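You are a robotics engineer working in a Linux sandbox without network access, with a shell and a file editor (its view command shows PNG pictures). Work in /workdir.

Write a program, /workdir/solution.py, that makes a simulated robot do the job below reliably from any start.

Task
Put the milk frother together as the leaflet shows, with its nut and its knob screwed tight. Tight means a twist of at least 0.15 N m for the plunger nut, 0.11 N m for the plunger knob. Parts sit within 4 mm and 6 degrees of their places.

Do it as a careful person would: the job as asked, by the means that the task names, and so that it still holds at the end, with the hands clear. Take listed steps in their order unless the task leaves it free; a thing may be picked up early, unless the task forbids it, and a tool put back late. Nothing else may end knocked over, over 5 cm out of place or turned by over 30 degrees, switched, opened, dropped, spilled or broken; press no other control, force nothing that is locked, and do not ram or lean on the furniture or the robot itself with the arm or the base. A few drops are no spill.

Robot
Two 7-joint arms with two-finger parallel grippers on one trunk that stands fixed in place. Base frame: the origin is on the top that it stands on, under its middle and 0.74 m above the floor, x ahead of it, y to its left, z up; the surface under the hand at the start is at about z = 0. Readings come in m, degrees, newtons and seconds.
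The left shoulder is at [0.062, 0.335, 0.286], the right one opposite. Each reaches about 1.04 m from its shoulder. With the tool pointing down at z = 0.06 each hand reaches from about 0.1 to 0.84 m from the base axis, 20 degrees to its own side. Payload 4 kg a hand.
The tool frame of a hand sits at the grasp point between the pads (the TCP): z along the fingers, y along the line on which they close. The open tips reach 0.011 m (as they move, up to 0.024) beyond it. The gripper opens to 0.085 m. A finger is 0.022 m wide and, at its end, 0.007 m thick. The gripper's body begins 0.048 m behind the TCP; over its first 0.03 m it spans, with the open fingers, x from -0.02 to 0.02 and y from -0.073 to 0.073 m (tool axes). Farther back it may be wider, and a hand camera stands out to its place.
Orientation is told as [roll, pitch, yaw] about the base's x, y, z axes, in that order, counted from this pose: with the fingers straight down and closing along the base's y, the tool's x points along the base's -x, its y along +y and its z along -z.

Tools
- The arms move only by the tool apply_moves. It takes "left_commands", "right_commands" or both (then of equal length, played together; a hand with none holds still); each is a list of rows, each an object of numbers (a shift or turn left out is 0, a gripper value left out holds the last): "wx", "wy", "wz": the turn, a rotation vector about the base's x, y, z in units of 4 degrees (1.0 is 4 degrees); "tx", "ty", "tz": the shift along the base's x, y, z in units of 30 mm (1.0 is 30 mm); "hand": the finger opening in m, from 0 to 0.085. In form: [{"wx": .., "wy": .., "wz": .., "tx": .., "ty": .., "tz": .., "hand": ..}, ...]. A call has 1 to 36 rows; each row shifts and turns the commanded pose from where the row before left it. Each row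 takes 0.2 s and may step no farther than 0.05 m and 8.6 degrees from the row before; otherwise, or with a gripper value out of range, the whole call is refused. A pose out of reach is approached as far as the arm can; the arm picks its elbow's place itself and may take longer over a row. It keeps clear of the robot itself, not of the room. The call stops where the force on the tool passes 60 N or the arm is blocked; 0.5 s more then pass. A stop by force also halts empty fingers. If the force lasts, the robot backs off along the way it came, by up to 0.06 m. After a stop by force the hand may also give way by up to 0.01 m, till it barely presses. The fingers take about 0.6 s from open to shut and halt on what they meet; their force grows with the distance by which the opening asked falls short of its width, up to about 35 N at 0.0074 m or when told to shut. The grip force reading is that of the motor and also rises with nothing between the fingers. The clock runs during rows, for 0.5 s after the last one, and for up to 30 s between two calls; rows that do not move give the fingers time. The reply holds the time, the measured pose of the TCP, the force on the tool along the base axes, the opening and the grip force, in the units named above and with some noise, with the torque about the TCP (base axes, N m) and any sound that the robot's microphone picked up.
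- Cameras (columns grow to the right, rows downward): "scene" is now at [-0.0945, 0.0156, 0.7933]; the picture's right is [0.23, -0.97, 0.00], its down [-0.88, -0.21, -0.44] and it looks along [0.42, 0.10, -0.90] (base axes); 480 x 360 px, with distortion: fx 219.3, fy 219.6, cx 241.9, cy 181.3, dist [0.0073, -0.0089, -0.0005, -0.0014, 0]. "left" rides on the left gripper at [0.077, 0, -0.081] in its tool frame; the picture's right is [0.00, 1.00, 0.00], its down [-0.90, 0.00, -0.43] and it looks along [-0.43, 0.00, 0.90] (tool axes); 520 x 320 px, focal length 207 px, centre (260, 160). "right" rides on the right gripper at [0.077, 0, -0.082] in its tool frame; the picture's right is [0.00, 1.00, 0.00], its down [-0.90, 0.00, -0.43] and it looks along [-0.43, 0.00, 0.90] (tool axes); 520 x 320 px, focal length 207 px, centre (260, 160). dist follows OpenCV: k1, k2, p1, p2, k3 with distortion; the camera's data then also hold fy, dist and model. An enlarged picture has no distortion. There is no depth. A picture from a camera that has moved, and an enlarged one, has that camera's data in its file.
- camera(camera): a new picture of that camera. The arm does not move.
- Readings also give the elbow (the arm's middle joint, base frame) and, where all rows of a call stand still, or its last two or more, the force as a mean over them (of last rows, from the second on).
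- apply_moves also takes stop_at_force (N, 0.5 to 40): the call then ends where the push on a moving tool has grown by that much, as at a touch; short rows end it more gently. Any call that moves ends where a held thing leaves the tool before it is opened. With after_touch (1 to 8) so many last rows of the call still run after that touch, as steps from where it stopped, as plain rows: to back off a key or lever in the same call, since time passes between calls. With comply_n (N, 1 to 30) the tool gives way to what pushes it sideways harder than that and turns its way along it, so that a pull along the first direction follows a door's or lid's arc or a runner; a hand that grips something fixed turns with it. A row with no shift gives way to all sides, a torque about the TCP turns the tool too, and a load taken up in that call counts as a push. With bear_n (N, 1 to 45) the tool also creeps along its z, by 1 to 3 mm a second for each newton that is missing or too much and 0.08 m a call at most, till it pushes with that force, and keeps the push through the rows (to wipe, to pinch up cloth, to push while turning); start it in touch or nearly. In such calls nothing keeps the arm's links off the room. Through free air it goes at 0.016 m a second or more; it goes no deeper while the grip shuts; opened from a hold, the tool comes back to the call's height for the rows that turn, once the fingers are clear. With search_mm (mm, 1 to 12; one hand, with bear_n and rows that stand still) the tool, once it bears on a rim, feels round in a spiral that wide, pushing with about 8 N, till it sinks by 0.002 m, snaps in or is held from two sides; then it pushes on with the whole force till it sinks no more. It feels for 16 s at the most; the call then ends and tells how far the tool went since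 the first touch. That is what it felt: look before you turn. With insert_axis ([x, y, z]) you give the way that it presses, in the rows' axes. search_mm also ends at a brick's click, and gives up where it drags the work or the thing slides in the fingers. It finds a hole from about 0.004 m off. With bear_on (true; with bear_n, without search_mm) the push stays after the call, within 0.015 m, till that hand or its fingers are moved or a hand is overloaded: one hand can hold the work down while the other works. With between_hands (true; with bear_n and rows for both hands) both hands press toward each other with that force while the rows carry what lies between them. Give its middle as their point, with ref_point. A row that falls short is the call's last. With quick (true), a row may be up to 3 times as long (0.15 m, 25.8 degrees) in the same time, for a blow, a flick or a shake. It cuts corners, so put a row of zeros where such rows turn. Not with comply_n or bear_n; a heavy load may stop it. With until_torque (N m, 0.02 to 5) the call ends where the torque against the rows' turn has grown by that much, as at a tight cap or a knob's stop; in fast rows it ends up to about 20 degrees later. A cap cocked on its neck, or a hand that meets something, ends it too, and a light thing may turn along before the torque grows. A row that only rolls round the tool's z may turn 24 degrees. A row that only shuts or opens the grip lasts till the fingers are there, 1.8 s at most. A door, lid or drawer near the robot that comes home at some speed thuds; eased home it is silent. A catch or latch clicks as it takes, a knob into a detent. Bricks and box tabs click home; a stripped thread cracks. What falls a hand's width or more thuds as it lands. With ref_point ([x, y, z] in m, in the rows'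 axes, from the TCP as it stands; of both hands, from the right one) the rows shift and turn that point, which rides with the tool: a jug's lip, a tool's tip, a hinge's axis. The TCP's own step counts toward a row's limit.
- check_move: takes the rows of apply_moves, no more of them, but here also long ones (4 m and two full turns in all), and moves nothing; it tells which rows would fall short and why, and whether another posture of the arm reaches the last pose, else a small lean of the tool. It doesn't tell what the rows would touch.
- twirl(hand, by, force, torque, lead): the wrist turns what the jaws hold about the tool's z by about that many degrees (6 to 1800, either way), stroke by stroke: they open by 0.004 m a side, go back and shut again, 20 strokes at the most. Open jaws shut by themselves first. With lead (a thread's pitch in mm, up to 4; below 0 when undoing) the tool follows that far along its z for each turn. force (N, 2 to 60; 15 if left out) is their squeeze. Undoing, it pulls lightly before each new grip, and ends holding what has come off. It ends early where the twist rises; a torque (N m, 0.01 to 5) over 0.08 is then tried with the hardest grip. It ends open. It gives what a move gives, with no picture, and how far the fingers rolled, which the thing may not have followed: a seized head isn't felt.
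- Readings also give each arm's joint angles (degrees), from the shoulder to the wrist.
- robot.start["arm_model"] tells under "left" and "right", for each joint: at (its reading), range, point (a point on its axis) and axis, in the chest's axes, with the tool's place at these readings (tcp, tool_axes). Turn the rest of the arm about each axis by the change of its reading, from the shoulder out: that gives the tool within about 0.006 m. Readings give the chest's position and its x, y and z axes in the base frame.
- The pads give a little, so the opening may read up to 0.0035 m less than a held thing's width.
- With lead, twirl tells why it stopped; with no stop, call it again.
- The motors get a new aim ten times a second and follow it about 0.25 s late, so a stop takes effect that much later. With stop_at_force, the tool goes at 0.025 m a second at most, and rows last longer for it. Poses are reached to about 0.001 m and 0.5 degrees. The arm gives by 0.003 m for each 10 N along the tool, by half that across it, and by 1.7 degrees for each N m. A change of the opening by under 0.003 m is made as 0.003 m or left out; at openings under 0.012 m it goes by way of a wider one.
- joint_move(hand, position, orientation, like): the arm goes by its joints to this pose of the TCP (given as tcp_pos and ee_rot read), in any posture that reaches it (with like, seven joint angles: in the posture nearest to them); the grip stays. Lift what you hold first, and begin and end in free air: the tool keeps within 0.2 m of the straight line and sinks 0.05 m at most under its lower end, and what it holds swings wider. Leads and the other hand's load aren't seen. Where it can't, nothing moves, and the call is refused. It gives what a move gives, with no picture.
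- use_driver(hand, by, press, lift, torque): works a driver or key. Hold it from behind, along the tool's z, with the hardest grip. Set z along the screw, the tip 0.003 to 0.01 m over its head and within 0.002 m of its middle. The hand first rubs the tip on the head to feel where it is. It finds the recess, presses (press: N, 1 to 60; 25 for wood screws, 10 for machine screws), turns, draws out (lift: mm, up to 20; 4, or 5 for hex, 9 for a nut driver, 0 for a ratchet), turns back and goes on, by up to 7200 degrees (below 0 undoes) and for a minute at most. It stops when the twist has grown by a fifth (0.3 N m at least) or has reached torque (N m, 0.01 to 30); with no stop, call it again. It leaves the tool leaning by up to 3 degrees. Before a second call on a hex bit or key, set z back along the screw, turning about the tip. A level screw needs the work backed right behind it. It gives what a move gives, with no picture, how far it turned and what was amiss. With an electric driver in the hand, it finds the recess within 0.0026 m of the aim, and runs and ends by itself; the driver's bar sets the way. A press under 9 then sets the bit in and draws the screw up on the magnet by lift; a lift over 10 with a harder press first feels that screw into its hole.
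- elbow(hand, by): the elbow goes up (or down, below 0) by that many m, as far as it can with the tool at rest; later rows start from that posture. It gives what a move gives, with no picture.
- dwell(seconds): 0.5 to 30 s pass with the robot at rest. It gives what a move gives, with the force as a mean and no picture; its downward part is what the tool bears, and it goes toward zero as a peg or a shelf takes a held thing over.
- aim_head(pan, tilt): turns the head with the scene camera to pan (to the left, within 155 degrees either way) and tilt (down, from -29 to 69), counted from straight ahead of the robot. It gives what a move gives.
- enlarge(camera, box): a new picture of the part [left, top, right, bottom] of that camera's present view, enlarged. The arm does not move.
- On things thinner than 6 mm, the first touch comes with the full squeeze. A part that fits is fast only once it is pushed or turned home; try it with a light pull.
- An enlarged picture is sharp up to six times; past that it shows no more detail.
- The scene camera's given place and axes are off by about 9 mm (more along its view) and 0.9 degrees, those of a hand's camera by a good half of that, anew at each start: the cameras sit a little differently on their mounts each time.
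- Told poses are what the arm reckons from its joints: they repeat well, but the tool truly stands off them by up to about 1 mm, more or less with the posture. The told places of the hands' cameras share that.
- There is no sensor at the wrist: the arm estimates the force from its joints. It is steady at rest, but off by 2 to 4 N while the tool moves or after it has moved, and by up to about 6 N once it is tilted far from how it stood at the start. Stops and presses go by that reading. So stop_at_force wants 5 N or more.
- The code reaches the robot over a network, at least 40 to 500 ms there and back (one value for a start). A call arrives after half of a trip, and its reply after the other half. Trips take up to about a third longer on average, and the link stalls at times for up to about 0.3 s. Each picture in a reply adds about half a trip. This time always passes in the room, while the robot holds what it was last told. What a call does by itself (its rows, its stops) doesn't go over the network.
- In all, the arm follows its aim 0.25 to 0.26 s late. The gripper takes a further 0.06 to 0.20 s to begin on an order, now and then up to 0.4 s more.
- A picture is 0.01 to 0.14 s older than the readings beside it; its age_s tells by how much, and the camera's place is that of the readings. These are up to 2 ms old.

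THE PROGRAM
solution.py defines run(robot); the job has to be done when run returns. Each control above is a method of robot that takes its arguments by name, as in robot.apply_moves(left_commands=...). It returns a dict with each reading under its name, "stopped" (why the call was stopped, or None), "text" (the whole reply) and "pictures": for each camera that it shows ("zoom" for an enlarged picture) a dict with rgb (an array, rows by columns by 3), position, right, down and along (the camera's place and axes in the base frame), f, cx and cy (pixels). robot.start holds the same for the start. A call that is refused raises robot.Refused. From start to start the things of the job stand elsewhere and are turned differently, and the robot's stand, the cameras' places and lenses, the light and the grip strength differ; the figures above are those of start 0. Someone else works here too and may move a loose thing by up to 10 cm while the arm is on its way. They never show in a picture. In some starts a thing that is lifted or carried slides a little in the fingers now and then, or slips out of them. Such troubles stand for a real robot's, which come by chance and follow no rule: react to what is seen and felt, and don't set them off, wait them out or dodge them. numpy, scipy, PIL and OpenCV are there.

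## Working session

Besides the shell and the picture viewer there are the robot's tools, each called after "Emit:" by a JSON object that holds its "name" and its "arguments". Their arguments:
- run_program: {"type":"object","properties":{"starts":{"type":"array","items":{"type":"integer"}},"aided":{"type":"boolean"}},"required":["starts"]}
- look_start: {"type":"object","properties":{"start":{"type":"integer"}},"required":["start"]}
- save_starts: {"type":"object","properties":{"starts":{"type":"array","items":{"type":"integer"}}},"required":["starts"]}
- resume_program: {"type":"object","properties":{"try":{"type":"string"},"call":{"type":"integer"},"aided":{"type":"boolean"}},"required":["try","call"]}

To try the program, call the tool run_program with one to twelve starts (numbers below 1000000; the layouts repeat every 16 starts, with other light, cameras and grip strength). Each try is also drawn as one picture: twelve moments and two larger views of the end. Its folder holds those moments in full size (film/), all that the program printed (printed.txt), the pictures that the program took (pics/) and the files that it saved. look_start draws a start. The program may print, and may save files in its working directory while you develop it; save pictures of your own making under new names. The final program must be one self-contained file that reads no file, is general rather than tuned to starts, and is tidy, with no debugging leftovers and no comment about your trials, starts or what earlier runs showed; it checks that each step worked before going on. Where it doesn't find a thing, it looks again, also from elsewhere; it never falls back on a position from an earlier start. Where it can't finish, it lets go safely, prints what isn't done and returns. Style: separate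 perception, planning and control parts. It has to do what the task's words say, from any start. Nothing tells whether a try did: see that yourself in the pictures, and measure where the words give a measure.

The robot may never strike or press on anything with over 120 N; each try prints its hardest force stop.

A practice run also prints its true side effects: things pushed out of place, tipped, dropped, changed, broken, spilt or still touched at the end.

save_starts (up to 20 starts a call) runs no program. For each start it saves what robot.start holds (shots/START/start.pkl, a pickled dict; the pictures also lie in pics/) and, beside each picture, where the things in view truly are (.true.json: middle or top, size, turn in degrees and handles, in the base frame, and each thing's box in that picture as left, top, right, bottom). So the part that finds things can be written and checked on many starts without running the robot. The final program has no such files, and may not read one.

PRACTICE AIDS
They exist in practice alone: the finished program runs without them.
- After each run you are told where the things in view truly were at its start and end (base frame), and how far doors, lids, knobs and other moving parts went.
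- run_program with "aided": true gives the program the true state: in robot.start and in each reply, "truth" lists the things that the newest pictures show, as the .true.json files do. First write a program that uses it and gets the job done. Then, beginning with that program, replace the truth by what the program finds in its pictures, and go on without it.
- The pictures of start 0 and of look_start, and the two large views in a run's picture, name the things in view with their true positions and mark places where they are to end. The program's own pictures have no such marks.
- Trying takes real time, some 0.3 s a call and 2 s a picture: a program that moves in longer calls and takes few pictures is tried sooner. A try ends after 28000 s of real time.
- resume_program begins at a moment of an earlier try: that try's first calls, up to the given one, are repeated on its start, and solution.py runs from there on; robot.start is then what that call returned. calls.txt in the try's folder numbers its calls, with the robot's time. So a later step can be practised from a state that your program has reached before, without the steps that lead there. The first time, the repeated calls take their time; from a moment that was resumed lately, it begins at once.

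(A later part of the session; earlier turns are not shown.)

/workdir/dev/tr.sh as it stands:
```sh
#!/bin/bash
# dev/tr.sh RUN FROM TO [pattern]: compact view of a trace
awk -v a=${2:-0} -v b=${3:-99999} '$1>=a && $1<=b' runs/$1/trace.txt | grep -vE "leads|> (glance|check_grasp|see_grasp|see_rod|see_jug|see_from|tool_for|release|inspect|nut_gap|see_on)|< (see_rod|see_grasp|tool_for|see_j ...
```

```bash
cd /workdir; for r in 35 46 44 43; do echo == $r; n=$(grep -n "> turn_knob_tight" runs/029_start$r/trace.txt | cut -d: -f1); tail -n +$((n-22)) runs/029_start$r/trace.txt | sed -E 's/ +/ /g; s/ q \[.*//' | cut -c1-170; done
```

```text
== 35
 458 888.8 . spin right 0 -> None | at [323.6 109.6 179.1] tilt 179.8 open 0.0420 grip 0.1 F [-1. 0.2 -0.1] Tz 0.18
 460 893.9 . spin right 0 -> None | at [323.7 109.6 179. ] tilt 179.6 open 0.0420 grip 0.1 F [-0.2 -1.2 -1. ] Tz 0.15
 461 893.9 standing knob [324.5 109.5 153.4] moved [ 0.5 -0.1 0. ] score 0.55 truth centre [0.324, 0.109, 0.166] yaw -120.0
 461 893.9 < see_knob_round -> [324.5 109.5 153.4] cpu 0.4
 464 897.9 . go right [324.5 109.5 181.4] tilt 180.0 -> None | at [325. 109.8 180.8] tilt 179.7 open 0.0420 grip 0.0 F [-1.7 2.2 -0.3] Tz 0.14
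 464 897.9 > turn_knob right
 465 899.2 . grip right 0 -> None | at [324.6 110. 180.9] tilt 179.8 open 0.0296 grip 27.7 F [-1.8 1.8 -0.1] Tz 0.07
 467 908.1 * truth frother jug [0.315, 0.126, 0.063] 31.0 [0.078, 0.116, 0.105]
 467 908.1 * truth plunger [0.325, 0.11, 0.089] -56.0 [0.066, 0.066, 0.15]
 467 908.1 * truth coarse sieve [0.325, 0.11, 0.023] -166.0 [0.068, 0.068, 0.011]
 467 908.1 * truth fine sieve [0.325, 0.11, 0.045] -61.0 [0.068, 0.068, 0.011]
 467 908.1 * truth sieve spacer [0.326, 0.11, 0.034] -158.0 [0.018, 0.018, 0.011]
 467 908.1 * truth frother lid [0.326, 0.11, 0.121] 79.0 [0.082, 0.082, 0.027]
 467 908.1 * truth plunger nut [0.325, 0.11, 0.058] -86.0 [0.026, 0.026, 0.014]
 467 908.1 * truth plunger knob [0.325, 0.11, 0.166] -60.0 [0.03, 0.03, 0.026]
 467 908.1 . spin right -0.0009 -> None | at [324.9 111. 181.1] tilt 179.6 open 0.0296 grip 27.8 F [-2.6 1.3 4.8] Tz 0.1
 468 909.8 . grip right 0.042 -> None | at [324.9 110.9 181. ] tilt 179.6 open 0.0420 grip 0.1 F [-2.2 1.6 -0.3] Tz 0.06
 468 909.8 > see_knob_round right [324.5 109.5 153.4]
 469 913.4 . spin right 0 -> None | at [325.1 110.1 178.6] tilt 179.7 open 0.0420 grip 0.0 F [-0.3 1.3 -1.8] Tz 0.23
 471 918.5 . spin right 0 -> None | at [325. 109.9 178.5] tilt 180.0 open 0.0420 grip 0.1 F [-0.5 0.5 -1.5] Tz 0.12
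 472 918.5 standing knob [325.5 110.7 153.2] moved [ 1.1 1.2 -0.2] score 0.50 truth centre [0.325, 0.11, 0.166] yaw -60.0
 472 918.5 < see_knob_round -> [325.5 110.7 153.2] cpu 0.3
 472 918.5 > turn_knob_tight right [325.5 110.7 153.2]
 474 921.2 . go right [325.5 110.7 193.7] tilt 180.0 -> None | at [325.4 110.7 193.9] tilt 180.0 open 0.0420 grip 0.0 F [ 1. 0.6 -1.1] Tz 0.07
 475 922.4 . upthrust right -> -1.1 | at [325.3 110.8 193.9] tilt 180.0 open 0.0420 grip 0.0 F [ 0.9 0.6 -1.1] Tz 0.07
 476 923.7 . grip right 0.015 -> None | at [325.4 110.7 193.9] tilt 180.0 open 0.0273 grip 27.5 F [ 1.3 0.5 -0.8] Tz 0.09
 477 924.8 . upthrust right -> -0.7 | at [325.4 110.7 193.9] tilt 180.0 open 0.0273 grip 28.0 F [ 1.2 0.4 -0.7] Tz 0.1
 479 927.1 . upthrust right -> 7.9 | at [325.7 111.1 193.8] tilt 179.9 open 0.0273 grip 27.6 F [ 0.3 -1.3 7.9] Tz 0.12
 481 929.3 . upthrust right -> 15.6 | at [325.7 111.2 193.8] tilt 179.6 open 0.0273 grip 27.9 F [ 0.1 -2.9 15.6] Tz 0.11
 483 931.6 . upthrust right -> 17.3 | at [325.7 111.4 193.7] tilt 179.6 open 0.0273 grip 27.6 F [-1. -3. 17.3] Tz 0.1
 485 933.8 . upthrust right -> 18.9 | at [325.6 111.6 193.7] tilt 179.5 open 0.0273 grip 27.9 F [-0.2 -3.2 18.9] Tz 0.11
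 486 936.2 * truth frother jug [0.316, 0.128, 0.062] 29.0 [0.078, 0.116, 0.105]
 486 936.2 * truth plunger [0.326, 0.113, 0.089] -86.0 [0.066, 0.066, 0.15]
 486 936.2 * truth coarse sieve [0.326, 0.113, 0.023] 164.0 [0.068, 0.068, 0.011]
 486 936.2 * truth fine sieve [0.326, 0.113, 0.045] -91.0 [0.068, 0.068, 0.011]
 486 936.2 * truth sieve spacer [0.326, 0.113, 0.034] 172.0 [0.018, 0.018, 0.011]
 486 936.2 * truth frother lid [0.326, 0.113, 0.12] 76.0 [0.082, 0.082, 0.027]
 486 936.2 * truth plunger nut [0.326, 0.113, 0.058] -116.0 [0.026, 0.026, 0.014]
 486 936.2 * truth plunger knob [0.326, 0.113, 0.166] -105.0 [0.03, 0.03, 0.026]
 486 936.2 . spin right -45 -> None | at [326. 112.9 193.9] tilt 179.3 open 0.0273 grip 28.7 F [-0.1 -0.6 17.3] Tz 0.37
 487 937.9 . grip right 0.042 -> None | at [325.8 112.8 193.9] tilt 179.4 open 0.0420 grip 0.1 F [ 0.7 0.5 -1. ] Tz 0.17
 489 940.0 . grip right 0.0535 -> None | at [325.6 110.4 193.9] tilt 179.9 open 0.0536 grip 0.0 F [-0.4 -1.1 -0.7] Tz 0.11
 490 941.7 . go right [325.4 110.3 278.9] tilt 179.9 -> None | at [325.7 110.5 279.7] tilt 179.8 open 0.0536 grip 0.1 F [-1.1 1. -1.7] Tz 0.13
 490 941.7 < attempt -> True cpu 3.8
== 46
 453 906.4 . spin right 0 -> None | at [329. 169.2 180.3] tilt 179.8 open 0.0424 grip 0.1 F [-1. 1.3 -0.8] Tz 0.13
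 455 911.6 . spin right 0 -> None | at [329.7 169.1 180.5] tilt 179.6 open 0.0420 grip 0.1 F [-0.8 1.6 0.2] Tz 0.31
 456 911.6 standing knob [330.4 171.3 153.3] moved [ 1.1 1.9 -0.8] score 0.52 truth centre [0.33, 0.171, 0.166] yaw 137.0
 456 911.6 < see_knob_round -> [330.4 171.3 153.3] cpu 0.4
 459 915.7 . go right [330.4 171.3 181.3] tilt 180.0 -> None | at [330.8 171.9 181.3] tilt 179.9 open 0.0420 grip 0.1 F [-1.4 0.7 -0.1] Tz 0.21
 459 915.7 > turn_knob right
 460 916.8 . grip right 0 -> None | at [330.8 171.9 181.3] tilt 179.9 open 0.0296 grip 39.0 F [-1.4 0.7 -0.1] Tz 0.2
 462 925.7 * truth frother jug [0.32, 0.158, 0.063] 138.0 [0.078, 0.116, 0.105]
 462 925.7 * truth plunger [0.332, 0.17, 0.089] -96.0 [0.066, 0.066, 0.15]
 462 925.7 * truth coarse sieve [0.332, 0.17, 0.023] 142.0 [0.068, 0.068, 0.011]
 462 925.7 * truth fine sieve [0.333, 0.17, 0.045] 50.0 [0.068, 0.068, 0.011]
 462 925.7 * truth sieve spacer [0.332, 0.17, 0.034] -144.0 [0.018, 0.018, 0.011]
 462 925.7 * truth frother lid [0.333, 0.171, 0.121] 172.0 [0.082, 0.082, 0.027]
 462 925.7 * truth plunger nut [0.332, 0.17, 0.058] -149.0 [0.026, 0.026, 0.014]
 462 925.7 * truth plunger knob [0.332, 0.17, 0.166] -165.0 [0.03, 0.03, 0.026]
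 462 925.7 . spin right -0.0009 -> None | at [331.1 171.7 180.9] tilt 179.7 open 0.0296 grip 38.7 F [-0.2 3.4 4.4] Tz 0.15
 463 927.9 . grip right 0.042 -> None | at [331.1 171.5 180.8] tilt 179.7 open 0.0420 grip 0.1 F [-0.9 2.3 -0.2] Tz 0.06
 463 927.9 > see_knob_round right [330.4 171.3 153.3]
 464 931.5 . spin right 0 -> None | at [331. 172. 179.2] tilt 179.9 open 0.0420 grip 0.0 F [-0.4 1.3 0.7] Tz 0.29
 466 936.7 . spin right 0 -> None | at [331.4 171.2 179. ] tilt 179.9 open 0.0420 grip 0.0 F [0. 1.4 0.5] Tz 0.3
 467 936.7 standing knob [332.3 170.6 153.6] moved [ 1.9 -0.7 0.2] score 0.51 truth centre [0.332, 0.17, 0.166] yaw -165.0
 467 936.7 < see_knob_round -> [332.3 170.6 153.6] cpu 0.3
 467 936.7 > turn_knob_tight right [332.3 170.6 153.6]
 470 940.6 . go right [332.3 170.6 194.1] tilt 180.0 -> None | at [332. 169.7 194.6] tilt 179.9 open 0.0420 grip 0.1 F [ 0.2 1.9 -1. ] Tz 0.14
 471 941.8 . upthrust right -> -1.1 | at [331.9 169.7 194.5] tilt 179.9 open 0.0420 grip 0.0 F [ 0. 1.8 -1.1] Tz 0.14
 472 943.7 . grip right 0.015 -> None | at [332.1 170.4 199.5] tilt 179.6 open 0.0172 grip 9.9 F [-2.4 0.6 7.1] Tz 0.04
 473 944.9 . upthrust right -> 7.2 | at [332. 170.5 199.5] tilt 179.6 open 0.0172 grip 8.8 F [-2.8 0.6 7.2] Tz 0.01
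 475 947.2 . upthrust right -> 15.1 | at [332.2 170.8 199.4] tilt 179.4 open 0.0172 grip 8.8 F [-3.6 -1.3 15.1] Tz 0.03
 477 949.5 . upthrust right -> 16.6 | at [332.1 170.9 199.4] tilt 179.4 open 0.0172 grip 8.7 F [-3.7 -1.5 16.6] Tz 0.03
 479 951.7 . upthrust right -> 17.7 | at [332. 170.9 199.4] tilt 179.3 open 0.0172 grip 8.6 F [-2.7 -1.2 17.7] Tz 0.04
 481 954.0 . upthrust right -> 19.1 | at [332.1 171.1 199.4] tilt 179.2 open 0.0172 grip 8.7 F [-2.9 -1.8 19.1] Tz 0.04
 482 956.5 * truth plunger knob [0.332, 0.172, 0.166] -166.0 [0.03, 0.03, 0.026]
 482 956.5 . spin right -45 -> None | at [334.4 170.9 199.3] tilt 178.9 open 0.0172 grip 10.0 F [-0.2 -2.1 18.6] Tz 0.13
 483 958.6 . grip right 0.042 -> None | at [334.8 170.6 201.1] tilt 179.0 open 0.0420 grip 0.1 F [-1.1 0.8 -0.9] Tz 0.2
 485 960.8 . grip right 0.054 -> None | at [332.1 169.5 194.4] tilt 179.6 open 0.0540 grip 0.0 F [-1.7 0.6 -0.7] Tz 0.17
 486 962.3 . go right [331.5 169.2 279.4] tilt 179.6 -> None | at [330.6 170.1 279.6] tilt 179.6 open 0.0540 grip 0.1 F [ 0.1 1.5 -0.8] Tz 0.12
 486 962.3 < attempt -> True cpu 3.4
== 44
 517 967.9 . grip left 0 -> None | at [324.4 147. 181.2] tilt 179.6 open 0.0296 grip 38.2 F [ 0.5 -0.6 -0.7] Tz 0.01
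 519 976.7 * truth frother jug [0.336, 0.131, 0.063] -142.0 [0.078, 0.116, 0.105]
 519 976.7 * truth plunger [0.326, 0.147, 0.089] 125.0 [0.066, 0.066, 0.15]
 519 976.7 * truth coarse sieve [0.325, 0.147, 0.023] 118.0 [0.068, 0.068, 0.011]
 519 976.7 * truth fine sieve [0.325, 0.147, 0.045] -141.0 [0.068, 0.068, 0.011]
 519 976.7 * truth sieve spacer [0.326, 0.147, 0.034] 123.0 [0.018, 0.018, 0.011]
 519 976.7 * truth frother lid [0.325, 0.147, 0.121] -9.0 [0.082, 0.082, 0.027]
 519 976.7 * truth plunger nut [0.326, 0.147, 0.058] 172.0 [0.026, 0.026, 0.014]
 519 976.7 * truth plunger knob [0.326, 0.147, 0.166] -56.0 [0.03, 0.03, 0.026]
 520 977.6 * truth plunger [0.325, 0.147, 0.089] 109.0 [0.066, 0.066, 0.15]
 520 977.6 * truth coarse sieve [0.325, 0.148, 0.023] 102.0 [0.068, 0.068, 0.011]
 520 977.6 * truth fine sieve [0.325, 0.147, 0.045] -157.0 [0.068, 0.068, 0.011]
 520 977.6 * truth sieve spacer [0.325, 0.147, 0.034] 107.0 [0.018, 0.018, 0.011]
 520 977.6 * truth plunger nut [0.325, 0.147, 0.058] 155.0 [0.026, 0.026, 0.014]
 520 977.6 * truth plunger knob [0.325, 0.147, 0.166] -72.0 [0.03, 0.03, 0.026]
 520 977.6 . spin left -0.0009 -> None | at [324.4 146.9 181.1] tilt 179.6 open 0.0296 grip 38.8 F [-1.2 0.4 4.8] Tz 0.14
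 521 979.2 . grip left 0.042 -> None | at [324.2 146.9 181. ] tilt 179.6 open 0.0420 grip 0.0 F [-0.6 0.1 -2.6] Tz 0.07
 521 979.2 > see_knob_round left [324. 146.7 153. ]
 522 983.2 . spin left 0 -> None | at [324.5 146.8 179.1] tilt 179.8 open 0.0420 grip 0.0 F [ 2.3 0.9 -1.4] Tz 0.02
 524 988.1 . spin left 0 -> None | at [324.5 147.2 179. ] tilt 179.9 open 0.0420 grip 0.1 F [-0.8 0.5 -1.7] Tz 0.01
 525 988.1 standing knob [325.1 147.4 153.1] moved [1.2 0.7 0.1] score 0.70 truth centre [0.325, 0.147, 0.166] yaw -72.0
 525 988.1 < see_knob_round -> [325.1 147.4 153.1] cpu 0.4
 525 988.1 > turn_knob_tight left [325.1 147.4 153.1]
 528 991.6 . go left [325.1 147.4 193.6] tilt 180.0 -> None | at [325.5 147.5 193.6] tilt 179.8 open 0.0420 grip 0.0 F [ 1.2 0. -3.7] Tz -0.05
 529 992.7 . upthrust left -> -3.7 | at [325.5 147.5 193.5] tilt 179.8 open 0.0420 grip 0.0 F [ 1.1 -0.2 -3.7] Tz -0.05
 530 993.8 . grip left 0.015 -> None | at [325.4 147.4 193.6] tilt 179.9 open 0.0268 grip 38.3 F [ 0.4 0. -1.9] Tz -0.05
 531 994.9 . upthrust left -> -1.9 | at [325.4 147.5 193.6] tilt 179.8 open 0.0268 grip 38.1 F [ 0.4 0. -1.9] Tz -0.03
 533 997.0 . upthrust left -> 7.2 | at [325.4 146.9 193.6] tilt 179.8 open 0.0268 grip 39.5 F [-1.3 0.5 7.2] Tz -0.03
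 535 999.0 . upthrust left -> 16.9 | at [325.5 146.7 193.5] tilt 179.6 open 0.0268 grip 38.8 F [-3.3 3.1 16.9] Tz -0.04
 536 1001.4 * truth frother jug [0.337, 0.13, 0.062] -148.0 [0.078, 0.116, 0.105]
 536 1001.4 * truth plunger [0.328, 0.145, 0.089] 76.0 [0.066, 0.066, 0.15]
 536 1001.4 * truth coarse sieve [0.328, 0.146, 0.023] 69.0 [0.068, 0.068, 0.011]
 536 1001.4 * truth fine sieve [0.328, 0.146, 0.045] 170.0 [0.068, 0.068, 0.011]
 536 1001.4 * truth sieve spacer [0.328, 0.146, 0.034] 74.0 [0.018, 0.018, 0.011]
 536 1001.4 * truth frother lid [0.328, 0.146, 0.12] -14.0 [0.082, 0.082, 0.027]
 536 1001.4 * truth plunger nut [0.328, 0.145, 0.058] 123.0 [0.026, 0.026, 0.014]
 536 1001.4 * truth plunger knob [0.328, 0.146, 0.166] -116.0 [0.03, 0.03, 0.026]
 536 1001.4 . spin left -45 -> None | at [327.4 145.8 193.4] tilt 179.2 open 0.0268 grip 38.9 F [-1.3 -0.4 15.1] Tz 0.19
 537 1003.0 . grip left 0.042 -> None | at [327.3 145.9 193.4] tilt 179.3 open 0.0424 grip 0.1 F [-1.4 0.5 -1.1] Tz 0.02
 539 1005.1 . grip left 0.0544 -> None | at [325.1 147.1 193.4] tilt 179.7 open 0.0544 grip 0.0 F [ 2.1 0.8 -0.1] Tz -0.02
 540 1006.7 . go left [324.7 147.4 278.4] tilt 179.7 -> None | at [324.8 147.8 279.3] tilt 179.7 open 0.0544 grip 0.2 F [ 0.5 1.7 -3.4] Tz -0.01
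 540 1006.7 < attempt -> True cpu 7.2
== 43
 480 879.4 . grip right 0.042 -> None | at [264.3 199.7 178.8] tilt 179.6 open 0.0420 grip 0.0 F [ 0. 0.2 -1.6] Tz 0.05
 480 879.4 > see_knob_round right [264. 200.3 152.8]
 481 882.9 . spin right 0 -> None | at [264.8 199.7 179.3] tilt 179.8 open 0.0420 grip 0.1 F [ 1. -1. -3.1] Tz -0.03
 483 887.8 . spin right 0 -> None | at [264.1 199.9 178. ] tilt 179.8 open 0.0420 grip 0.1 F [ 0.5 -0.7 -3.7] Tz 0.2
 484 887.8 standing knob [265.1 199.4 152.6] moved [ 1.1 -0.9 -0.2] score 0.51 truth centre [0.265, 0.199, 0.166] yaw 130.0
 484 887.8 < see_knob_round -> [265.1 199.4 152.6] cpu 0.4
 487 891.3 . go right [265.1 199.4 180.6] tilt 180.0 -> None | at [265.2 199.6 179.9] tilt 179.6 open 0.0420 grip 0.1 F [-0.4 0.2 -3.5] Tz 0.06
 487 891.3 > turn_knob right
 488 892.3 . grip right 0 -> None | at [265.3 199.6 179.9] tilt 179.6 open 0.0296 grip 23.1 F [ 0. 0.2 -3.2] Tz 0.05
 490 901.1 * truth plunger [0.265, 0.199, 0.089] -151.0 [0.066, 0.066, 0.15]
 490 901.1 * truth coarse sieve [0.266, 0.2, 0.023] -112.0 [0.068, 0.068, 0.011]
 490 901.1 * truth fine sieve [0.265, 0.2, 0.045] -130.0 [0.068, 0.068, 0.011]
 490 901.1 * truth sieve spacer [0.265, 0.2, 0.034] -9.0 [0.018, 0.018, 0.011]
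 490 901.1 * truth plunger nut [0.265, 0.199, 0.058] -110.0 [0.026, 0.026, 0.014]
 490 901.1 * truth plunger knob [0.265, 0.199, 0.166] -174.0 [0.03, 0.03, 0.026]
 490 901.1 . spin right -0.0009 -> None | at [265.2 200. 179.5] tilt 179.9 open 0.0296 grip 22.9 F [ 1.9 -0.7 2.9] Tz 0.07
 491 902.5 . grip right 0.042 -> None | at [265.1 199.9 179.2] tilt 179.8 open 0.0424 grip 0.1 F [ 1.6 -1. -3. ] Tz 0.12
 491 902.5 > see_knob_round right [265.1 199.4 152.6]
 492 906.1 . spin right 0 -> None | at [265.4 199.5 177.9] tilt 179.8 open 0.0424 grip 0.1 F [ 0.8 -1.6 -2.2] Tz 0.09
 494 910.9 . spin right 0 -> None | at [265.5 199.6 178. ] tilt 179.6 open 0.0424 grip 0.1 F [ 0.2 -2.3 -1.9] Tz 0.09
 495 910.9 standing knob [265.3 200.3 152.7] moved [0.1 0.9 0. ] score 0.50 truth centre [0.265, 0.199, 0.166] yaw -174.0
 495 910.9 < see_knob_round -> [265.3 200.3 152.7] cpu 0.4
 495 910.9 > turn_knob_tight right [265.3 200.3 152.7]
 498 914.2 . go right [265.3 200.3 193.2] tilt 180.0 -> None | at [264.9 201. 193.4] tilt 179.6 open 0.0424 grip 0.1 F [ 2.2 -1.1 -3.3] Tz 0.0
 499 915.3 . upthrust right -> -3.2 | at [265. 201. 193.5] tilt 179.6 open 0.0424 grip 0.0 F [ 1.8 -1. -3.2] Tz 0.0
 500 916.4 . grip right 0.015 -> None | at [265. 201. 193.6] tilt 179.6 open 0.0273 grip 23.4 F [ 2.3 -1.3 -3. ] Tz -0.01
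 501 917.5 . upthrust right -> -2.8 | at [265. 201.1 193.6] tilt 179.6 open 0.0273 grip 22.3 F [ 2.1 -1.2 -2.8] Tz -0.02
 503 919.5 . upthrust right -> 4.8 | at [265.4 201.1 193.4] tilt 179.6 open 0.0273 grip 22.7 F [ 2.4 -2.5 4.8] Tz -0.03
 505 921.5 . upthrust right -> 13.4 | at [265.9 201.8 193.4] tilt 179.5 open 0.0273 grip 23.2 F [ 2.5 -4.8 13.4] Tz 0.01
 507 923.5 . upthrust right -> 13.3 | at [265.7 201.8 193.4] tilt 179.4 open 0.0273 grip 22.5 F [ 3.2 -4.5 13.3] Tz 0.0
 509 925.6 . upthrust right -> 14.3 | at [265.7 202.3 193.2] tilt 179.3 open 0.0273 grip 22.7 F [ 2.5 -4.7 14.3] Tz 0.04
 511 927.6 . upthrust right -> 15.5 | at [265.7 202.1 193.1] tilt 179.4 open 0.0273 grip 22.4 F [ 3.1 -4.1 15.5] Tz 0.1
 513 929.6 . upthrust right -> 16.7 | at [265.7 202.1 193.1] tilt 179.3 open 0.0273 grip 23.0 F [ 1.3 -5.5 16.7] Tz 0.15
 514 932.0 * truth frother jug [0.268, 0.222, 0.062] -9.0 [0.078, 0.116, 0.105]
 514 932.0 * truth plunger [0.265, 0.204, 0.089] 179.0 [0.066, 0.066, 0.15]
 514 932.0 * truth coarse sieve [0.265, 0.205, 0.023] -142.0 [0.068, 0.068, 0.011]
 514 932.0 * truth fine sieve [0.265, 0.205, 0.045] -160.0 [0.068, 0.068, 0.011]
 514 932.0 * truth sieve spacer [0.265, 0.205, 0.034] -39.0 [0.018, 0.018, 0.011]
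 514 932.0 * truth frother lid [0.265, 0.204, 0.12] 124.0 [0.082, 0.082, 0.027]
 514 932.0 * truth plunger nut [0.265, 0.204, 0.058] -140.0 [0.026, 0.026, 0.014]
 514 932.0 * truth plunger knob [0.265, 0.204, 0.166] 142.0 [0.03, 0.03, 0.026]
 514 932.0 . spin right -45 -> None | at [265.8 204.4 192.8] tilt 179.3 open 0.0273 grip 22.3 F [ 0.7 -0.8 15. ] Tz 0.13
 515 933.5 . grip right 0.042 -> None | at [265.6 204.4 192.8] tilt 179.4 open 0.0420 grip 0.0 F [ 0.6 -1.1 -4.1] Tz 0.02
 517 935.7 . grip right 0.054 -> None | at [265.1 200.8 193.6] tilt 179.8 open 0.0540 grip 0.1 F [ 1.2 -1. -1.9] Tz 0.01
 518 937.0 . go right [264.9 201.1 278.6] tilt 179.8 -> None | at [264.5 200.6 279.3] tilt 179.9 open 0.0540 grip 0.1 F [ 0.4 -1.3 -2.7] Tz -0.07
 518 937.0 < attempt -> True cpu 3.9
```

```bash
cd /workdir; ls runs/029_start40; tail -5 runs/029_start40/trace.txt | cut -c1-200; tail -5 runs/029_start40/calls.txt; cat runs/029_start40/printed.txt; echo; dev/tr.sh 029_start32 30 130
```

```text
calls.txt
film
film.png
pics
printed.txt
solution.py
trace.txt
 166  315.2     < see_on_rod -> True cpu 0.1
 166  315.2 < attempt -> True cpu 8.1
 166  315.2 > attempt screw the nut tight .
 166  315.2   > screw_nut
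 166  315.2     > hands_to_plunger
162 311.7 s apply_moves
163 312.9 s apply_moves
164 315.2 s apply_moves
165 315.6 s enlarge
166 316.2 s enlarge

 31 52.6  go right [387.1 254.7 215] tilt 180.0 | at [387.3 254.4 214.7] tilt 179.9 open 0.0852 grip 0.1 F [0 -0.4 -1.6] Tz -0.05 q [55 60 -27 29 23 94 78]
 33 54.8  go right [354.1 223.7 270] tilt 180.0 | at [353.6 223.8 270.1] tilt 179.7 open 0.0852 grip 0.0 F [-0.4 0.8 -1.4] Tz -0.17 q [52 51 -34 39 26 94 112]
 34 54.8 rim [315.3 218.5 115] share 0.72 mount [2.1 -3 1.3] truth centre [0.329, 0.206, 0.063] yaw -135.0
 34 54.8 < attempt -> True cpu 7.8
 34 54.8 > attempt put the plunger into the jug .
 34 54.8 > into_jug plunger
 34 54.8 > fetch plunger
 34 54.8 > pick plunger (left, right)
 34 54.8 > approach plunger (left, right)
 34 54.8 < rest right array(612, 4) -> Plan(right 3 [50 6 0 90 -0 84 70]) cpu 0.3
 34 54.8 start make room Plan(right 3 [50 6 0 90 -0 84 70])
 35 61.9  swing right [291.5 -54.1 360] tilt 180.0 | at [291.8 -54.5 360.1] tilt 179.9 open 0.0852 grip 0.0 F [-1.3 1.7 -1] Tz 0.03 q [48 6 -2 90 0 84 70]
 35 61.9 start reach the plunger Plan(left 2 [6 2 0 104 -0 74 -156])
 36 63.9  swing left [376 295 310] tilt 180.0 | at [376 294.1 309.7] tilt 180.0 open 0.0852 grip 0.1 F [-0.7 0.4 0.4] Tz 0.2 q [13 2 8 104 -0 74 -156]
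 37 65.2  grip left 0.026 | at [375.6 294.8 310.3] tilt 179.9 open 0.0268 grip 0.2 F [0.6 0.2 0.4] Tz 0.19 q [13 2 8 104 -0 74 -156]
 39 67.2  go left [376 295 241] tilt 180.0 | at [376.6 295.3 241] tilt 179.9 open 0.0268 grip 0.0 F [-0.4 0.9 1.6] Tz 0.2 q [13 6 8 113 -1 61 -155]
 40 67.2 lying plunger [378.1 293.3 10] tilt 0.0 score 0.77 truth centre [0.379, 0.293, 0.085] yaw 24.0
 40 67.2 < approach -> (left, Plan(left 1 [6 2 0 104 -0 74 -156])) cpu 5.6
 40 67.2 > take left plunger [378.1 293.3 10] tilt 0.0 array(3, 4, 4)
 43 72.5  go left [378.1 293.3 171] tilt 180.0 | at [377.5 293 171.7] tilt 179.4 open 0.0268 grip 0.1 F [0 -0.5 0.8] Tz 0.12 q [12 12 7 122 -2 46 -154]
 44 74.5  touch left 0.003 -> False | at [377.9 294.1 156] tilt 179.9 open 0.0268 grip 0.0 F [0.6 0.5 0.6] Tz 0.13 q [12 14 7 122 -2 44 -153]
 45 75.5  grip left 0 | at [377.9 294.1 155.8] tilt 179.9 open 0.0056 grip 18.9 F [0.7 0.3 0.6] Tz 0.13 q [12 14 7 122 -2 44 -153]
 46 78.5 * truth plunger [0.377, 0.294, 0.085] 10.0 [0.066, 0.066, 0.15]
 46 78.5 ! stopped: stopped in row 12 (left hand): the held thing left the tool; the commanded pose is now the measured one | z 0.3106 F [0.5, 0.2, 0.6] []
 46 78.5 TROUBLE the left arm was stopped: stopped in row 12 (left hand): the held thing left the tool; the commanded pose is now the measured one
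 46 78.5 TROUBLE the left arm was stopped: stopped in row 12 (left hand): the held thing left the tool; the commanded pose is now the measured one
 46 78.5 TROUBLE the left arm was stopped: stopped in row 12 (left hand): the held thing left the tool; the commanded pose is now the measured one
 46 78.5 TROUBLE the left arm was stopped: stopped in row 12 (left hand): the held thing left the tool; the commanded pose is now the measured one
 46 78.5 TROUBLE the left arm was stopped: stopped in row 12 (left hand): the held thing left the tool; the commanded pose is now the measured one
 46 78.5 > let_go
 46 78.5 > lose plunger
 46 78.5 > visit [315.3 218.5 10]
 46 78.5 start look round Plan(left 1 [29 2 0 101 -0 78 -149])
 47 80.2  swing left [340.3 175.2 330] tilt 180.0 | at [340.3 174.6 329.7] tilt 179.9 open 0.0000 grip 16.2 F [-0.2 0.7 0.2] Tz 0.02 q [25 2 -4 101 0 78 -149]
 48 80.2 < visit -> left cpu 0.9
 49 80.2 rim [314.2 220.1 115] share 1.00 mount [0 0 -0] truth centre [0.329, 0.206, 0.063] yaw -135.0
 50 80.2 standing rod end [313.4 215.3 14] moved [-0.8 -4.8 -0] score 0.20 truth centre [0.377, 0.294, 0.085] yaw 10.0
 50 80.2 TROUBLE the tip of the rod is not in view
 50 80.2 TROUBLE the tip of the rod is not in view
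 50 80.2 < rest left array(34, 4) -> Plan(left 1 [30 -6 0 102 -0 84 -150]) cpu 0.2
 50 80.2 start rest Plan(left 1 [30 -6 0 102 -0 84 -150])
 51 82.6  go left [293.9 195.1 360] tilt 180.0 | at [293.7 196.1 360] tilt 179.9 open 0.0000 grip 16.3 F [0.6 1.4 0] Tz 0.06 q [25 -6 -4 102 -0 84 -149]
 51 82.6  swing left [293.9 195.1 360] tilt 180.0 | at [293.7 196.1 360] tilt 179.9 open 0.0000 grip 16.3 F [0.6 1.4 0] Tz 0.06 q [25 -6 -4 102 -0 84 -149]
 51 82.6 < rest right array(34, 4) -> Plan(right 1 [50 6 0 90 -0 84 70]) cpu 0.2
 51 82.6 start rest Plan(right 1 [50 6 0 90 -0 84 70])
 52 83.8  go right [291.5 -54.1 360] tilt 180.0 | at [291.8 -54 360] tilt 179.9 open 0.0852 grip 0.0 F [-1.2 1.5 -0.7] Tz 0.02 q [48 7 -2 90 0 84 70]
 52 83.8  swing right [291.5 -54.1 360] tilt 180.0 | at [291.8 -54 360] tilt 179.9 open 0.0852 grip 0.0 F [-1.2 1.5 -0.7] Tz 0.02 q [48 7 -2 90 0 84 70]
 52 83.8 > into_jug plunger
 52 83.8 > fetch plunger
 52 83.8 > pick plunger (left, right)
 52 83.8 > approach plunger (left, right)
 52 83.8 start reach the plunger Plan(left 1 [6 2 0 104 -0 74 -141])
 53 88.4  swing left [376.3 295.5 310] tilt 180.0 | at [375.7 296 310.1] tilt 179.8 open 0.0000 grip 15.7 F [-0.1 -0.6 0.8] Tz 0.27 q [13 2 8 104 -0 74 -141]
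 54 89.5  grip left 0.026 | at [376.2 295.9 309.7] tilt 179.8 open 0.0260 grip 0.2 F [0.7 0.1 0.1] Tz 0.29 q [13 2 8 104 -0 74 -141]
 56 91.5  go left [376.3 295.5 241] tilt 180.0 | at [376.1 295.6 241.1] tilt 179.6 open 0.0260 grip 0.0 F [-0.4 0.6 0.6] Tz 0.01 q [13 6 8 114 -1 60 -139]
 57 91.5 lying plunger [375.7 294 10] tilt 0.0 score 0.77 truth centre [0.377, 0.294, 0.085] yaw 10.0
 57 91.5 < approach -> (left, Plan(left 1 [6 2 0 104 -0 74 -126])) cpu 4.3
 57 91.5 > take left plunger [375.7 294 10] tilt 0.0 array(3, 4, 4)
 59 96.0  go left [375.7 294 171] tilt 180.0 | at [375.7 294.2 171.2] tilt 179.9 open 0.0260 grip 0.1 F [0.4 0.7 -0.3] Tz 0.18 q [12 12 6 121 -2 47 -124]
 60 98.0  touch left 0.003 -> False | at [375.8 294.3 155.7] tilt 179.9 open 0.0260 grip 0.0 F [-0.5 0.3 1] Tz 0.02 q [12 14 6 123 -2 44 -124]
 61 99.1  grip left 0 | at [375.9 294.3 155.8] tilt 179.9 open 0.0056 grip 18.4 F [0.3 -0.2 0.8] Tz 0.01 q [11 14 6 123 -2 44 -124]
 62 102.1 * truth plunger [0.377, 0.293, 0.24] 10.0 [0.066, 0.066, 0.15]
 62 102.1  go left [375.7 294 310] tilt 180.0 | at [375.4 293.6 310.3] tilt 179.7 open 0.0056 grip 18.6 F [0.7 -0.3 -1.2] Tz 0.0 q [13 2 6 104 0 74 -126]
 63 102.1 held plunger [376.7 293.9 164.3] tilt 0.4 in tool [-0.4 0.5 146] tilt 179.9 moved [0.4 0.4 -0.2] score 0.68 truth centre [0.377, 0.293, 0.24] yaw 10.0
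 63 102.1 < fetch -> left cpu 5.2
 63 102.1 > go_to_jug plunger
 63 102.1 start fit the plunger Plan(left 2 [40 -13 0 116 0 77 -114])
 64 104.7 * truth plunger [0.224, 0.192, 0.244] -35.0 [0.066, 0.066, 0.15]
 64 104.7  swing left [224 192.7 315.1] tilt 179.9 | at [223.7 192.6 315] tilt 179.8 open 0.0056 grip 18.2 F [1.2 -0.9 -1.4] Tz 0.05 q [37 -12 -2 116 -0 77 -113]
 65 104.7 rim [313.8 220.3 115] share 0.74 mount [-0 0 -0] truth centre [0.329, 0.206, 0.063] yaw -135.0
 66 104.7 held plunger [222.8 192.6 168.4] tilt 0.1 in tool [-0.2 -0.3 146.6] tilt 179.9 moved [-0.8 0.3 -0.6] score 0.60 truth centre [0.224, 0.192, 0.244] yaw -35.0
 67 107.5 * truth plunger [0.315, 0.219, 0.2] -35.0 [0.066, 0.066, 0.15]
 68 108.5  go left [314.4 220.1 270.6] tilt 179.9 | at [314.4 220.2 270.6] tilt 179.9 open 0.0056 grip 18.9 F [-0.3 0.5 -1] Tz 0.26 q [31 -2 8 115 0 66 -98]
 69 113.4 * truth plunger [0.315, 0.219, 0.097] -35.0 [0.066, 0.066, 0.15]
 69 113.4  touch left 0.005 -> False | at [314.3 220.4 167.9] tilt 179.9 open 0.0056 grip 18.8 F [0.1 0.1 -0.6] Tz 0.24 q [30 8 7 128 -1 44 -96]
 70 115.7 * truth plunger [0.315, 0.219, 0.089] -35.0 [0.066, 0.066, 0.15]
 70 115.7 ! stopped: row 8 force | z 0.1597 F [-0.2, -0.1, 0.8] []
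 70 115.7  touch left [314.4 220.1 154.6] tilt 179.9 -> True | at [314.5 220.1 159.7] tilt 179.9 open 0.0056 grip 18.4 F [-0.2 -0.1 0.8] Tz 0.24 q [30 9 7 129 -2 43 -96]
 71 116.6  grip left 0.0176 | at [314.5 220.1 159.6] tilt 179.9 open 0.0180 grip 0.1 F [-0.1 -0.2 0.5] Tz 0.25 q [30 9 7 129 -2 43 -96]
 72 118.6  go left [266.1 196.9 274] tilt 179.9 | at [265.6 197.3 274] tilt 179.5 open 0.0180 grip 0.0 F [0.1 -0.3 -0.5] Tz 0.12 q [34 -6 1 119 1 68 -108]
 73 118.6 standing rod end [314.5 220 14] moved [0.7 -0.3 0] score 0.78 truth centre [0.315, 0.219, 0.089] yaw -35.0
 73 118.6 < attempt -> True cpu 13.8
 73 118.6 > attempt put the coarse sieve on the rod .
 73 118.6 > onto_rod coarse sieve
 73 118.6 > fetch coarse sieve
 73 118.6 > pick coarse sieve (left, right)
 73 118.6 > approach coarse sieve (left, right)
 73 118.6 start reach the coarse sieve Plan(left 2 [2 19 0 96 -0 65 -92])
 74 123.2  swing left [482 317 240] tilt 180.0 | at [481.8 317.6 239.9] tilt 179.7 open 0.0180 grip 0.0 F [1.2 0.2 1] Tz 0.16 q [2 19 1 96 -0 65 -91]
 75 124.4  grip left 0.04 | at [482.3 317.1 239.7] tilt 180.0 open 0.0400 grip 0.0 F [0.1 0 -0.1] Tz 0.09 q [2 19 1 96 -0 65 -91]
 77 126.4  go left [482 317 124] tilt 180.0 | at [481.4 317.3 124.8] tilt 179.9 open 0.0400 grip 0.0 F [0.4 0.7 0.7] Tz 0.04 q [2 28 1 107 -1 45 -91]
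 78 126.4 lying coarse sieve [481.7 314.2 10] tilt 0.0 score 0.68 truth centre [0.483, 0.313, 0.016] yaw -135.0
 78 126.4 < approach -> (left, Plan(left 1 [2 19 0 96 -0 65 -77])) cpu 3.6
 78 126.4 > take left coarse sieve [481.7 314.2 10] tilt 0.0 array(3, 4, 4)
 81 131.8  go left [481.7 314.2 54] tilt 180.0 | at [482.3 314.1 53.9] tilt 180.0 open 0.0400 grip 0.1 F [-0.8 0.2 1] Tz 0.0 q [-0 36 -3 110 4 34 -80]
 82 133.6  touch left 0.003 -> False | at [481.1 314.6 39.1] tilt 180.0 open 0.0400 grip 0.0 F [0.7 1.2 0.6] Tz 0.24 q [-0 38 -3 111 3 31 -80]
 83 134.8  grip left 0 | at [481.2 314.6 39.4] tilt 180.0 open 0.0192 grip 19.8 F [0.4 1.5 1.3] Tz 0.18 q [-0 38 -3 111 3 31 -80]
 84 138.3 * truth coarse sieve [0.482, 0.313, 0.216] -131.0 [0.068, 0.068, 0.011]
 84 138.3  go left [481.7 314.2 240] tilt 180.0 | at [482 313.8 240.1] tilt 180.0 open 0.0188 grip 20.1 F [-0.4 1 -0.4] Tz 0.08 q [-0 19 -3 96 1 65 -78]
 85 138.3 held coarse sieve [481.9 313.4 210.1] tilt 0.0 in tool [-0.4 0 30] tilt 180.0 moved [-0.5 0.1 -0.6] score 0.60 truth centre [0.482, 0.313, 0.216] yaw -131.0
 85 138.3 < fetch -> left cpu 4.8
 85 138.3 > start_on_rod
 85 138.3 > go_to_jug coarse sieve
 85 138.3 start fit the coarse sieve Plan(left 2 [28 -9 0 121 0 68 -73])
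 86 141.6 * truth coarse sieve [0.122, 0.246, 0.008] -16.0 [0.068, 0.068, 0.011]
 86 141.6 ! stopped: stopped (left hand): the held thing left the tool; the commanded pose is now the measured one | z 0.2738 F [-1.0, -0.5, 0.5] []
 86 141.6 TROUBLE the left arm was stopped: stopped (left hand): the held thing left the tool; the commanded pose is now the measured one
 86 141.6 TROUBLE the left arm was stopped: stopped (left hand): the held thing left the tool; the commanded pose is now the measured one
 86 141.6 TROUBLE the left arm was stopped: stopped (left hand): the held thing left the tool; the commanded pose is now the measured one
 86 141.6 TROUBLE the left arm was stopped: stopped (left hand): the held thing left the tool; the commanded pose is now the measured one
 86 141.6 > let_go
 86 141.6 > lose coarse sieve
 86 141.6 < rest left array(34, 4) -> Plan(left 1 [10 -4 0 112 -0 72 -70]) cpu 0.2
 86 141.6 start rest Plan(left 1 [10 -4 0 112 -0 72 -70])
 87 143.3 * truth coarse sieve [0.121, 0.246, 0.006] -16.0 [0.068, 0.068, 0.011]
 87 143.3  swing left [326 283.2 300] tilt 180.0 | at [326.3 283.5 299.6] tilt 179.8 open 0.0000 grip 16.5 F [1.1 -0.4 -0.6] Tz 0.07 q [11 -4 2 112 -0 72 -70]
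 87 143.3 < rest right array(34, 4) -> Plan(right 0 [50 6 0 90 -0 84 70]) cpu 0.2
 87 143.3 start rest Plan(right 0 [50 6 0 90 -0 84 70])
 88 144.5  go right [291.5 -54.1 360] tilt 180.0 | at [291.9 -54 360] tilt 179.9 open 0.0852 grip 0.0 F [-1 1.5 -0.8] Tz 0.01 q [48 7 -2 90 0 84 70]
 88 144.5  swing right [291.5 -54.1 360] tilt 180.0 | at [291.9 -54 360] tilt 179.9 open 0.0852 grip 0.0 F [-1 1.5 -0.8] Tz 0.01 q [48 7 -2 90 0 84 70]
 88 144.5 > onto_rod coarse sieve
 88 144.5 > fetch coarse sieve
 88 144.5 > pick coarse sieve (left, right)
 88 144.5 > approach coarse sieve (left, right)
 91 144.5 < rest right array(646, 4) -> Plan(right 1 [30 -6 0 102 -0 84 90]) cpu 0.2
 91 144.5 start make room Plan(right 1 [30 -6 0 102 -0 84 90])
 92 150.4  swing right [293.9 -194.9 360] tilt 180.0 | at [293.7 -194.8 360.5] tilt 179.8 open 0.0852 grip 0.1 F [0.1 1.3 -1.9] Tz -0.1 q [29 -6 -0 102 -0 84 90]
 92 150.4 start reach the coarse sieve Plan(left 21 [46 15 0 114 -1 86 -1])
 93 154.6  swing left [176.2 199.5 240] tilt 145.0 | at [176.2 199.6 240.3] tilt 145.2 open 0.0000 grip 16.6 F [0.4 0.9 2.2] Tz 0.4 q [46 15 -1 114 -1 86 -1]
 94 155.8  grip left 0.04 | at [176.2 199.6 240.2] tilt 145.2 open 0.0400 grip 0.1 F [0.3 0.8 2.2] Tz 0.39 q [46 15 -1 114 -1 86 -1]
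 96 157.9  go left [176.2 199.5 100.6] tilt 145.0 | at [176.2 199.9 100] tilt 144.8 open 0.0400 grip 0.1 F [0.1 0.7 2.8] Tz 0.28 q [46 32 -0 124 -1 59 -1]
 97 157.9 lying coarse sieve [126.3 240.7 8.6] tilt 14.3 score 0.41 truth centre [0.121, 0.246, 0.006] yaw -16.0
 98 160.5  go left [176.2 199.9 240] tilt 144.8 | at [176.2 199.2 240.6] tilt 145.0 open 0.0400 grip 0.0 F [0.2 0.8 2.5] Tz 0.34 q [46 15 -1 114 -1 86 -2]
 98 160.5 < rest left array(646, 4) -> Plan(left 5 [10 6 0 90 -0 84 -10]) cpu 0.4
 98 160.5 start make room Plan(left 5 [10 6 0 90 -0 84 -10])
 99 164.3  swing left [414.6 267.6 360] tilt 180.0 | at [414 267.8 360.3] tilt 179.8 open 0.0400 grip 0.0 F [0.7 0.7 0.3] Tz 0.0 q [13 6 3 90 -0 84 -10]
 99 164.3 start reach the coarse sieve Plan(right 65 [72 26 0 90 -21 52 -109])
 100 175.1  swing right [142.4 211.9 240] tilt 158.5 | at [142.1 211.9 240] tilt 158.4 open 0.0852 grip 0.0 F [-0.9 -1.3 -0.6] Tz -0.1 q [73 26 1 90 -22 52 -108]
 101 176.7  grip right 0.04 | at [142.4 211.9 240] tilt 158.4 open 0.0404 grip 0.0 F [-0.6 -0.1 -0.4] Tz -0.03 q [73 26 1 90 -22 52 -108]
 103 178.9  go right [142.4 211.9 119.8] tilt 158.5 | at [142.6 211.7 119.9] tilt 158.6 open 0.0404 grip 0.0 F [0.1 -0.6 -2.7] Tz 0.11 q [70 36 -3 99 -27 34 -99]
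 104 178.9 lying coarse sieve [118.7 247.8 0.2] tilt 2.9 score 0.42 truth centre [0.121, 0.246, 0.006] yaw -16.0
 105 181.4  go right [142.6 211.7 240] tilt 158.6 | at [142.9 211.9 240] tilt 158.6 open 0.0404 grip 0.1 F [-0.7 1.1 -1] Tz 0.04 q [73 26 1 90 -22 52 -108]
 105 181.4 < rest right array(646, 4) -> Plan(right 3 [30 6 0 90 -0 84 -150]) cpu 0.3
 105 181.4 start make room Plan(right 3 [30 6 0 90 -0 84 -150])
 106 185.0  swing right [371.9 -149.9 360] tilt 180.0 | at [371.7 -150.3 359.8] tilt 179.8 open 0.0404 grip 0.0 F [-0.9 0.8 -0.3] Tz -0.03 q [30 6 1 90 -0 84 -150]
 106 185.0 start reach the coarse sieve Plan(left 35 [54 11 0 119 0 83 3])
 107 187.7  swing left [150.2 204.5 240] tilt 147.5 | at [149.6 205.1 239.7] tilt 147.7 open 0.0400 grip 0.0 F [1.2 0.5 1.6] Tz 0.32 q [52 10 -2 119 0 83 2]
 108 188.4  grip left 0.04 | at [149.9 205 239.9] tilt 147.7 open 0.0400 grip 0.1 F [1.2 0.5 1.6] Tz 0.31 q [52 10 -2 119 0 83 2]
 110 190.7  go left [150.2 204.5 103.2] tilt 147.5 | at [150.3 203.9 103.6] tilt 147.4 open 0.0400 grip 0.0 F [0.7 0.7 3.1] Tz 0.39 q [52 29 -3 129 1 55 1]
 111 190.7 lying coarse sieve [116.8 253.5 0] tilt 0.0 score 0.44 truth centre [0.121, 0.246, 0.006] yaw -16.0
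 111 190.7 < approach -> (left, Plan(left 38 [58 12 0 118 1 85 2])) cpu 8.8
 111 190.7 > take left coarse sieve [116.8 253.5 0] tilt 0.0 array(3, 4, 4)
 114 195.1  go left [125.7 238.1 43.3] tilt 145.0 | at [126.2 238.5 43.4] tilt 145.3 open 0.0400 grip 0.0 F [1.1 -0.1 2.7] Tz 0.33 q [56 39 -1 137 3 39 -1]
 115 196.8 ! stopped: row 6 force | z 0.0358 F [0.4, 0.1, 4.1] []
 115 196.8  touch left 0.003 -> True | at [122.5 243.1 35.8] tilt 145.1 open 0.0400 grip 0.0 F [0.4 0.1 4.1] Tz 0.14 q [57 41 -1 138 4 36 -1]
 115 196.8 TROUBLE the hand met something on its way to the coarse sieve
 115 196.8 TROUBLE the hand met something on its way to the coarse sieve
 115 196.8 TROUBLE the hand met something on its way to the coarse sieve
 115 196.8 TROUBLE the hand met something on its way to the coarse sieve
 115 196.8 > let_go
 116 197.9  grip left 0.052 | at [122.5 243.1 35.7] tilt 145.1 open 0.0520 grip 0.0 F [0.3 0 3.3] Tz 0.13 q [57 41 -1 138 4 36 -1]
 117 200.3  go left [146.8 201 240] tilt 145.1 | at [147.1 200.3 239.2] tilt 145.1 open 0.0520 grip 0.0 F [1 0.8 1.7] Tz 0.33 q [55 13 -4 117 2 85 1]
 117 200.3 < rest left array(34, 4) -> Plan(left 1 [50 -4 0 112 -0 72 10]) cpu 0.3
 117 200.3 start rest Plan(left 1 [50 -4 0 112 -0 72 10])
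 118 202.1  swing left [233.7 123.3 300] tilt 180.0 | at [233.8 123.4 300.4] tilt 179.8 open 0.0520 grip 0.2 F [0.2 0.3 0.3] Tz -0.03 q [48 -4 -1 112 -0 72 11]
 118 202.1 < rest right array(34, 4) -> Plan(right 0 [30 6 0 90 -0 84 -150]) cpu 0.2
 118 202.1 start rest Plan(right 0 [30 6 0 90 -0 84 -150])
 119 203.3  go right [371.9 -149.9 360] tilt 180.0 | at [371.6 -149.9 359.8] tilt 179.9 open 0.0404 grip 0.1 F [-1.2 1 -0.2] Tz -0.03 q [30 6 1 90 -0 84 -150]
 119 203.3  swing right [371.9 -149.9 360] tilt 180.0 | at [371.6 -149.9 359.8] tilt 179.9 open 0.0404 grip 0.1 F [-1.2 1 -0.2] Tz -0.03 q [30 6 1 90 -0 84 -150]
 119 203.3 > onto_rod coarse sieve
 119 203.3 > fetch coarse sieve
 119 203.3 > pick coarse sieve (left, right)
 119 203.3 > approach coarse sieve (left, right)
 119 203.3 start reach the coarse sieve Plan(left 37 [58 12 0 118 1 85 2])
 120 205.6  swing left [145.8 203.4 240] tilt 145.0 | at [146 203.7 240] tilt 145.0 open 0.0520 grip 0.1 F [1.2 0.5 1.8] Tz 0.24 q [56 12 -2 118 2 85 1]
 121 206.6  grip left 0.04 | at [145.9 203.6 240] tilt 145.0 open 0.0400 grip 0.1 F [0.9 0.3 2] Tz 0.23 q [56 12 -2 118 1 85 1]
 123 208.7  go left [145.8 203.4 100.6] tilt 145.0 | at [145.5 203.5 100.8] tilt 144.9 open 0.0400 grip 0.0 F [-0.4 -0.2 1.5] Tz 0.19 q [56 31 -3 128 2 56 -1]
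 124 208.7 lying coarse sieve [122.7 242.6 8.3] tilt 13.6 score 0.40 truth centre [0.121, 0.247, 0.006] yaw -16.0
 125 211.2  go left [145.5 203.5 240] tilt 144.9 | at [146 203 239.5] tilt 145.1 open 0.0400 grip 0.0 F [1.1 0.8 2.2] Tz 0.09 q [56 12 -2 118 1 85 1]
 125 211.2 > visit [122.7 242.6 8.3] 0.24
 125 211.2 start look round Plan(left 6 [42 -10 0 129 -0 61 -12])
 126 213.9  swing left [209.3 192.6 240] tilt 180.0 | at [208.9 192.7 240.2] tilt 179.9 open 0.0400 grip 0.0 F [-0.2 0.2 0.2] Tz 0.0 q [41 -10 -1 129 -0 61 -12]
 127 213.9 < visit -> left cpu 0.8
 128 213.9 lying coarse sieve [121.7 247.9 10] tilt 0.0 score 0.49 truth centre [0.121, 0.247, 0.006] yaw -16.0
 128 213.9 start reach the coarse sieve Plan(left 30 [58 13 0 117 1 85 2])
 129 217.8  swing left [150.6 197.8 240] tilt 145.0 | at [150.4 197.6 240.1] tilt 144.8 open 0.0400 grip 0.0 F [-0.4 0.5 2.2] Tz 0.24 q [56 14 -2 117 2 85 1]
 130 218.5  grip left 0.04 | at [150.6 197.6 239.9] tilt 144.9 open 0.0400 grip 0.2 F [-0.4 0.5 2.2] Tz 0.24 q [56 13 -2 117 2 85 1]
```

```bash
cd /workdir; ls runs/029_start32; ls runs/029_start32/pics | tr '\n' ' ' | cut -c1-900; free -m; dmesg 2>/dev/null | tail -3
```

```text
calls.txt
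film
film.png
fits0.jpg
fits1.jpg
pics
printed.txt
solution.py
trace.txt
000_left.json 000_left.png 000_right.json 000_right.png 000_scene.json 000_scene.png 003_zoom.json 003_zoom.png 004_zoom.json 004_zoom.png 005_zoom.json 005_zoom.png 006_zoom.json 006_zoom.png 012_zoom.json 012_zoom.png 014_zoom.json 014_zoom.png 016_zoom.json 016_zoom.png 019_zoom.json 019_zoom.png 021_zoom.json 021_zoom.png 023_zoom.json 023_zoom.png 029_zoom.json 029_zoom.png 031_zoom.json 031_zoom.png 033_zoom.json 033_zoom.png 036_zoom.json 036_zoom.png 038_zoom.json 038_zoom.png 040_zoom.json 040_zoom.png 045_zoom.json 045_zoom.png 048_zoom.json 048_zoom.png 058_zoom.json 058_zoom.png 059_zoom.json 059_zoom.png 060_zoom.json 060_zoom.png 067_zoom.json 067_zoom.png 069_zoom.json 069_zoom.png 077_zoom.json 077_zoom.png 079_zoom.json 079_zoom.png 080_zoom.json 080_zoom.png 089_zoom.json 089_zoom.png 093_zoom.json 093_zoom.png 095_zoom.json 095_zoom.png 104_zoom.json 104_zoom.png 108_z
               total        used        free      shared  buff/cache   available
Mem:            3984         345        3636          13         227        3639
Swap:              0           0           0
```

View /workdir/runs/029_start32/fits0.jpg

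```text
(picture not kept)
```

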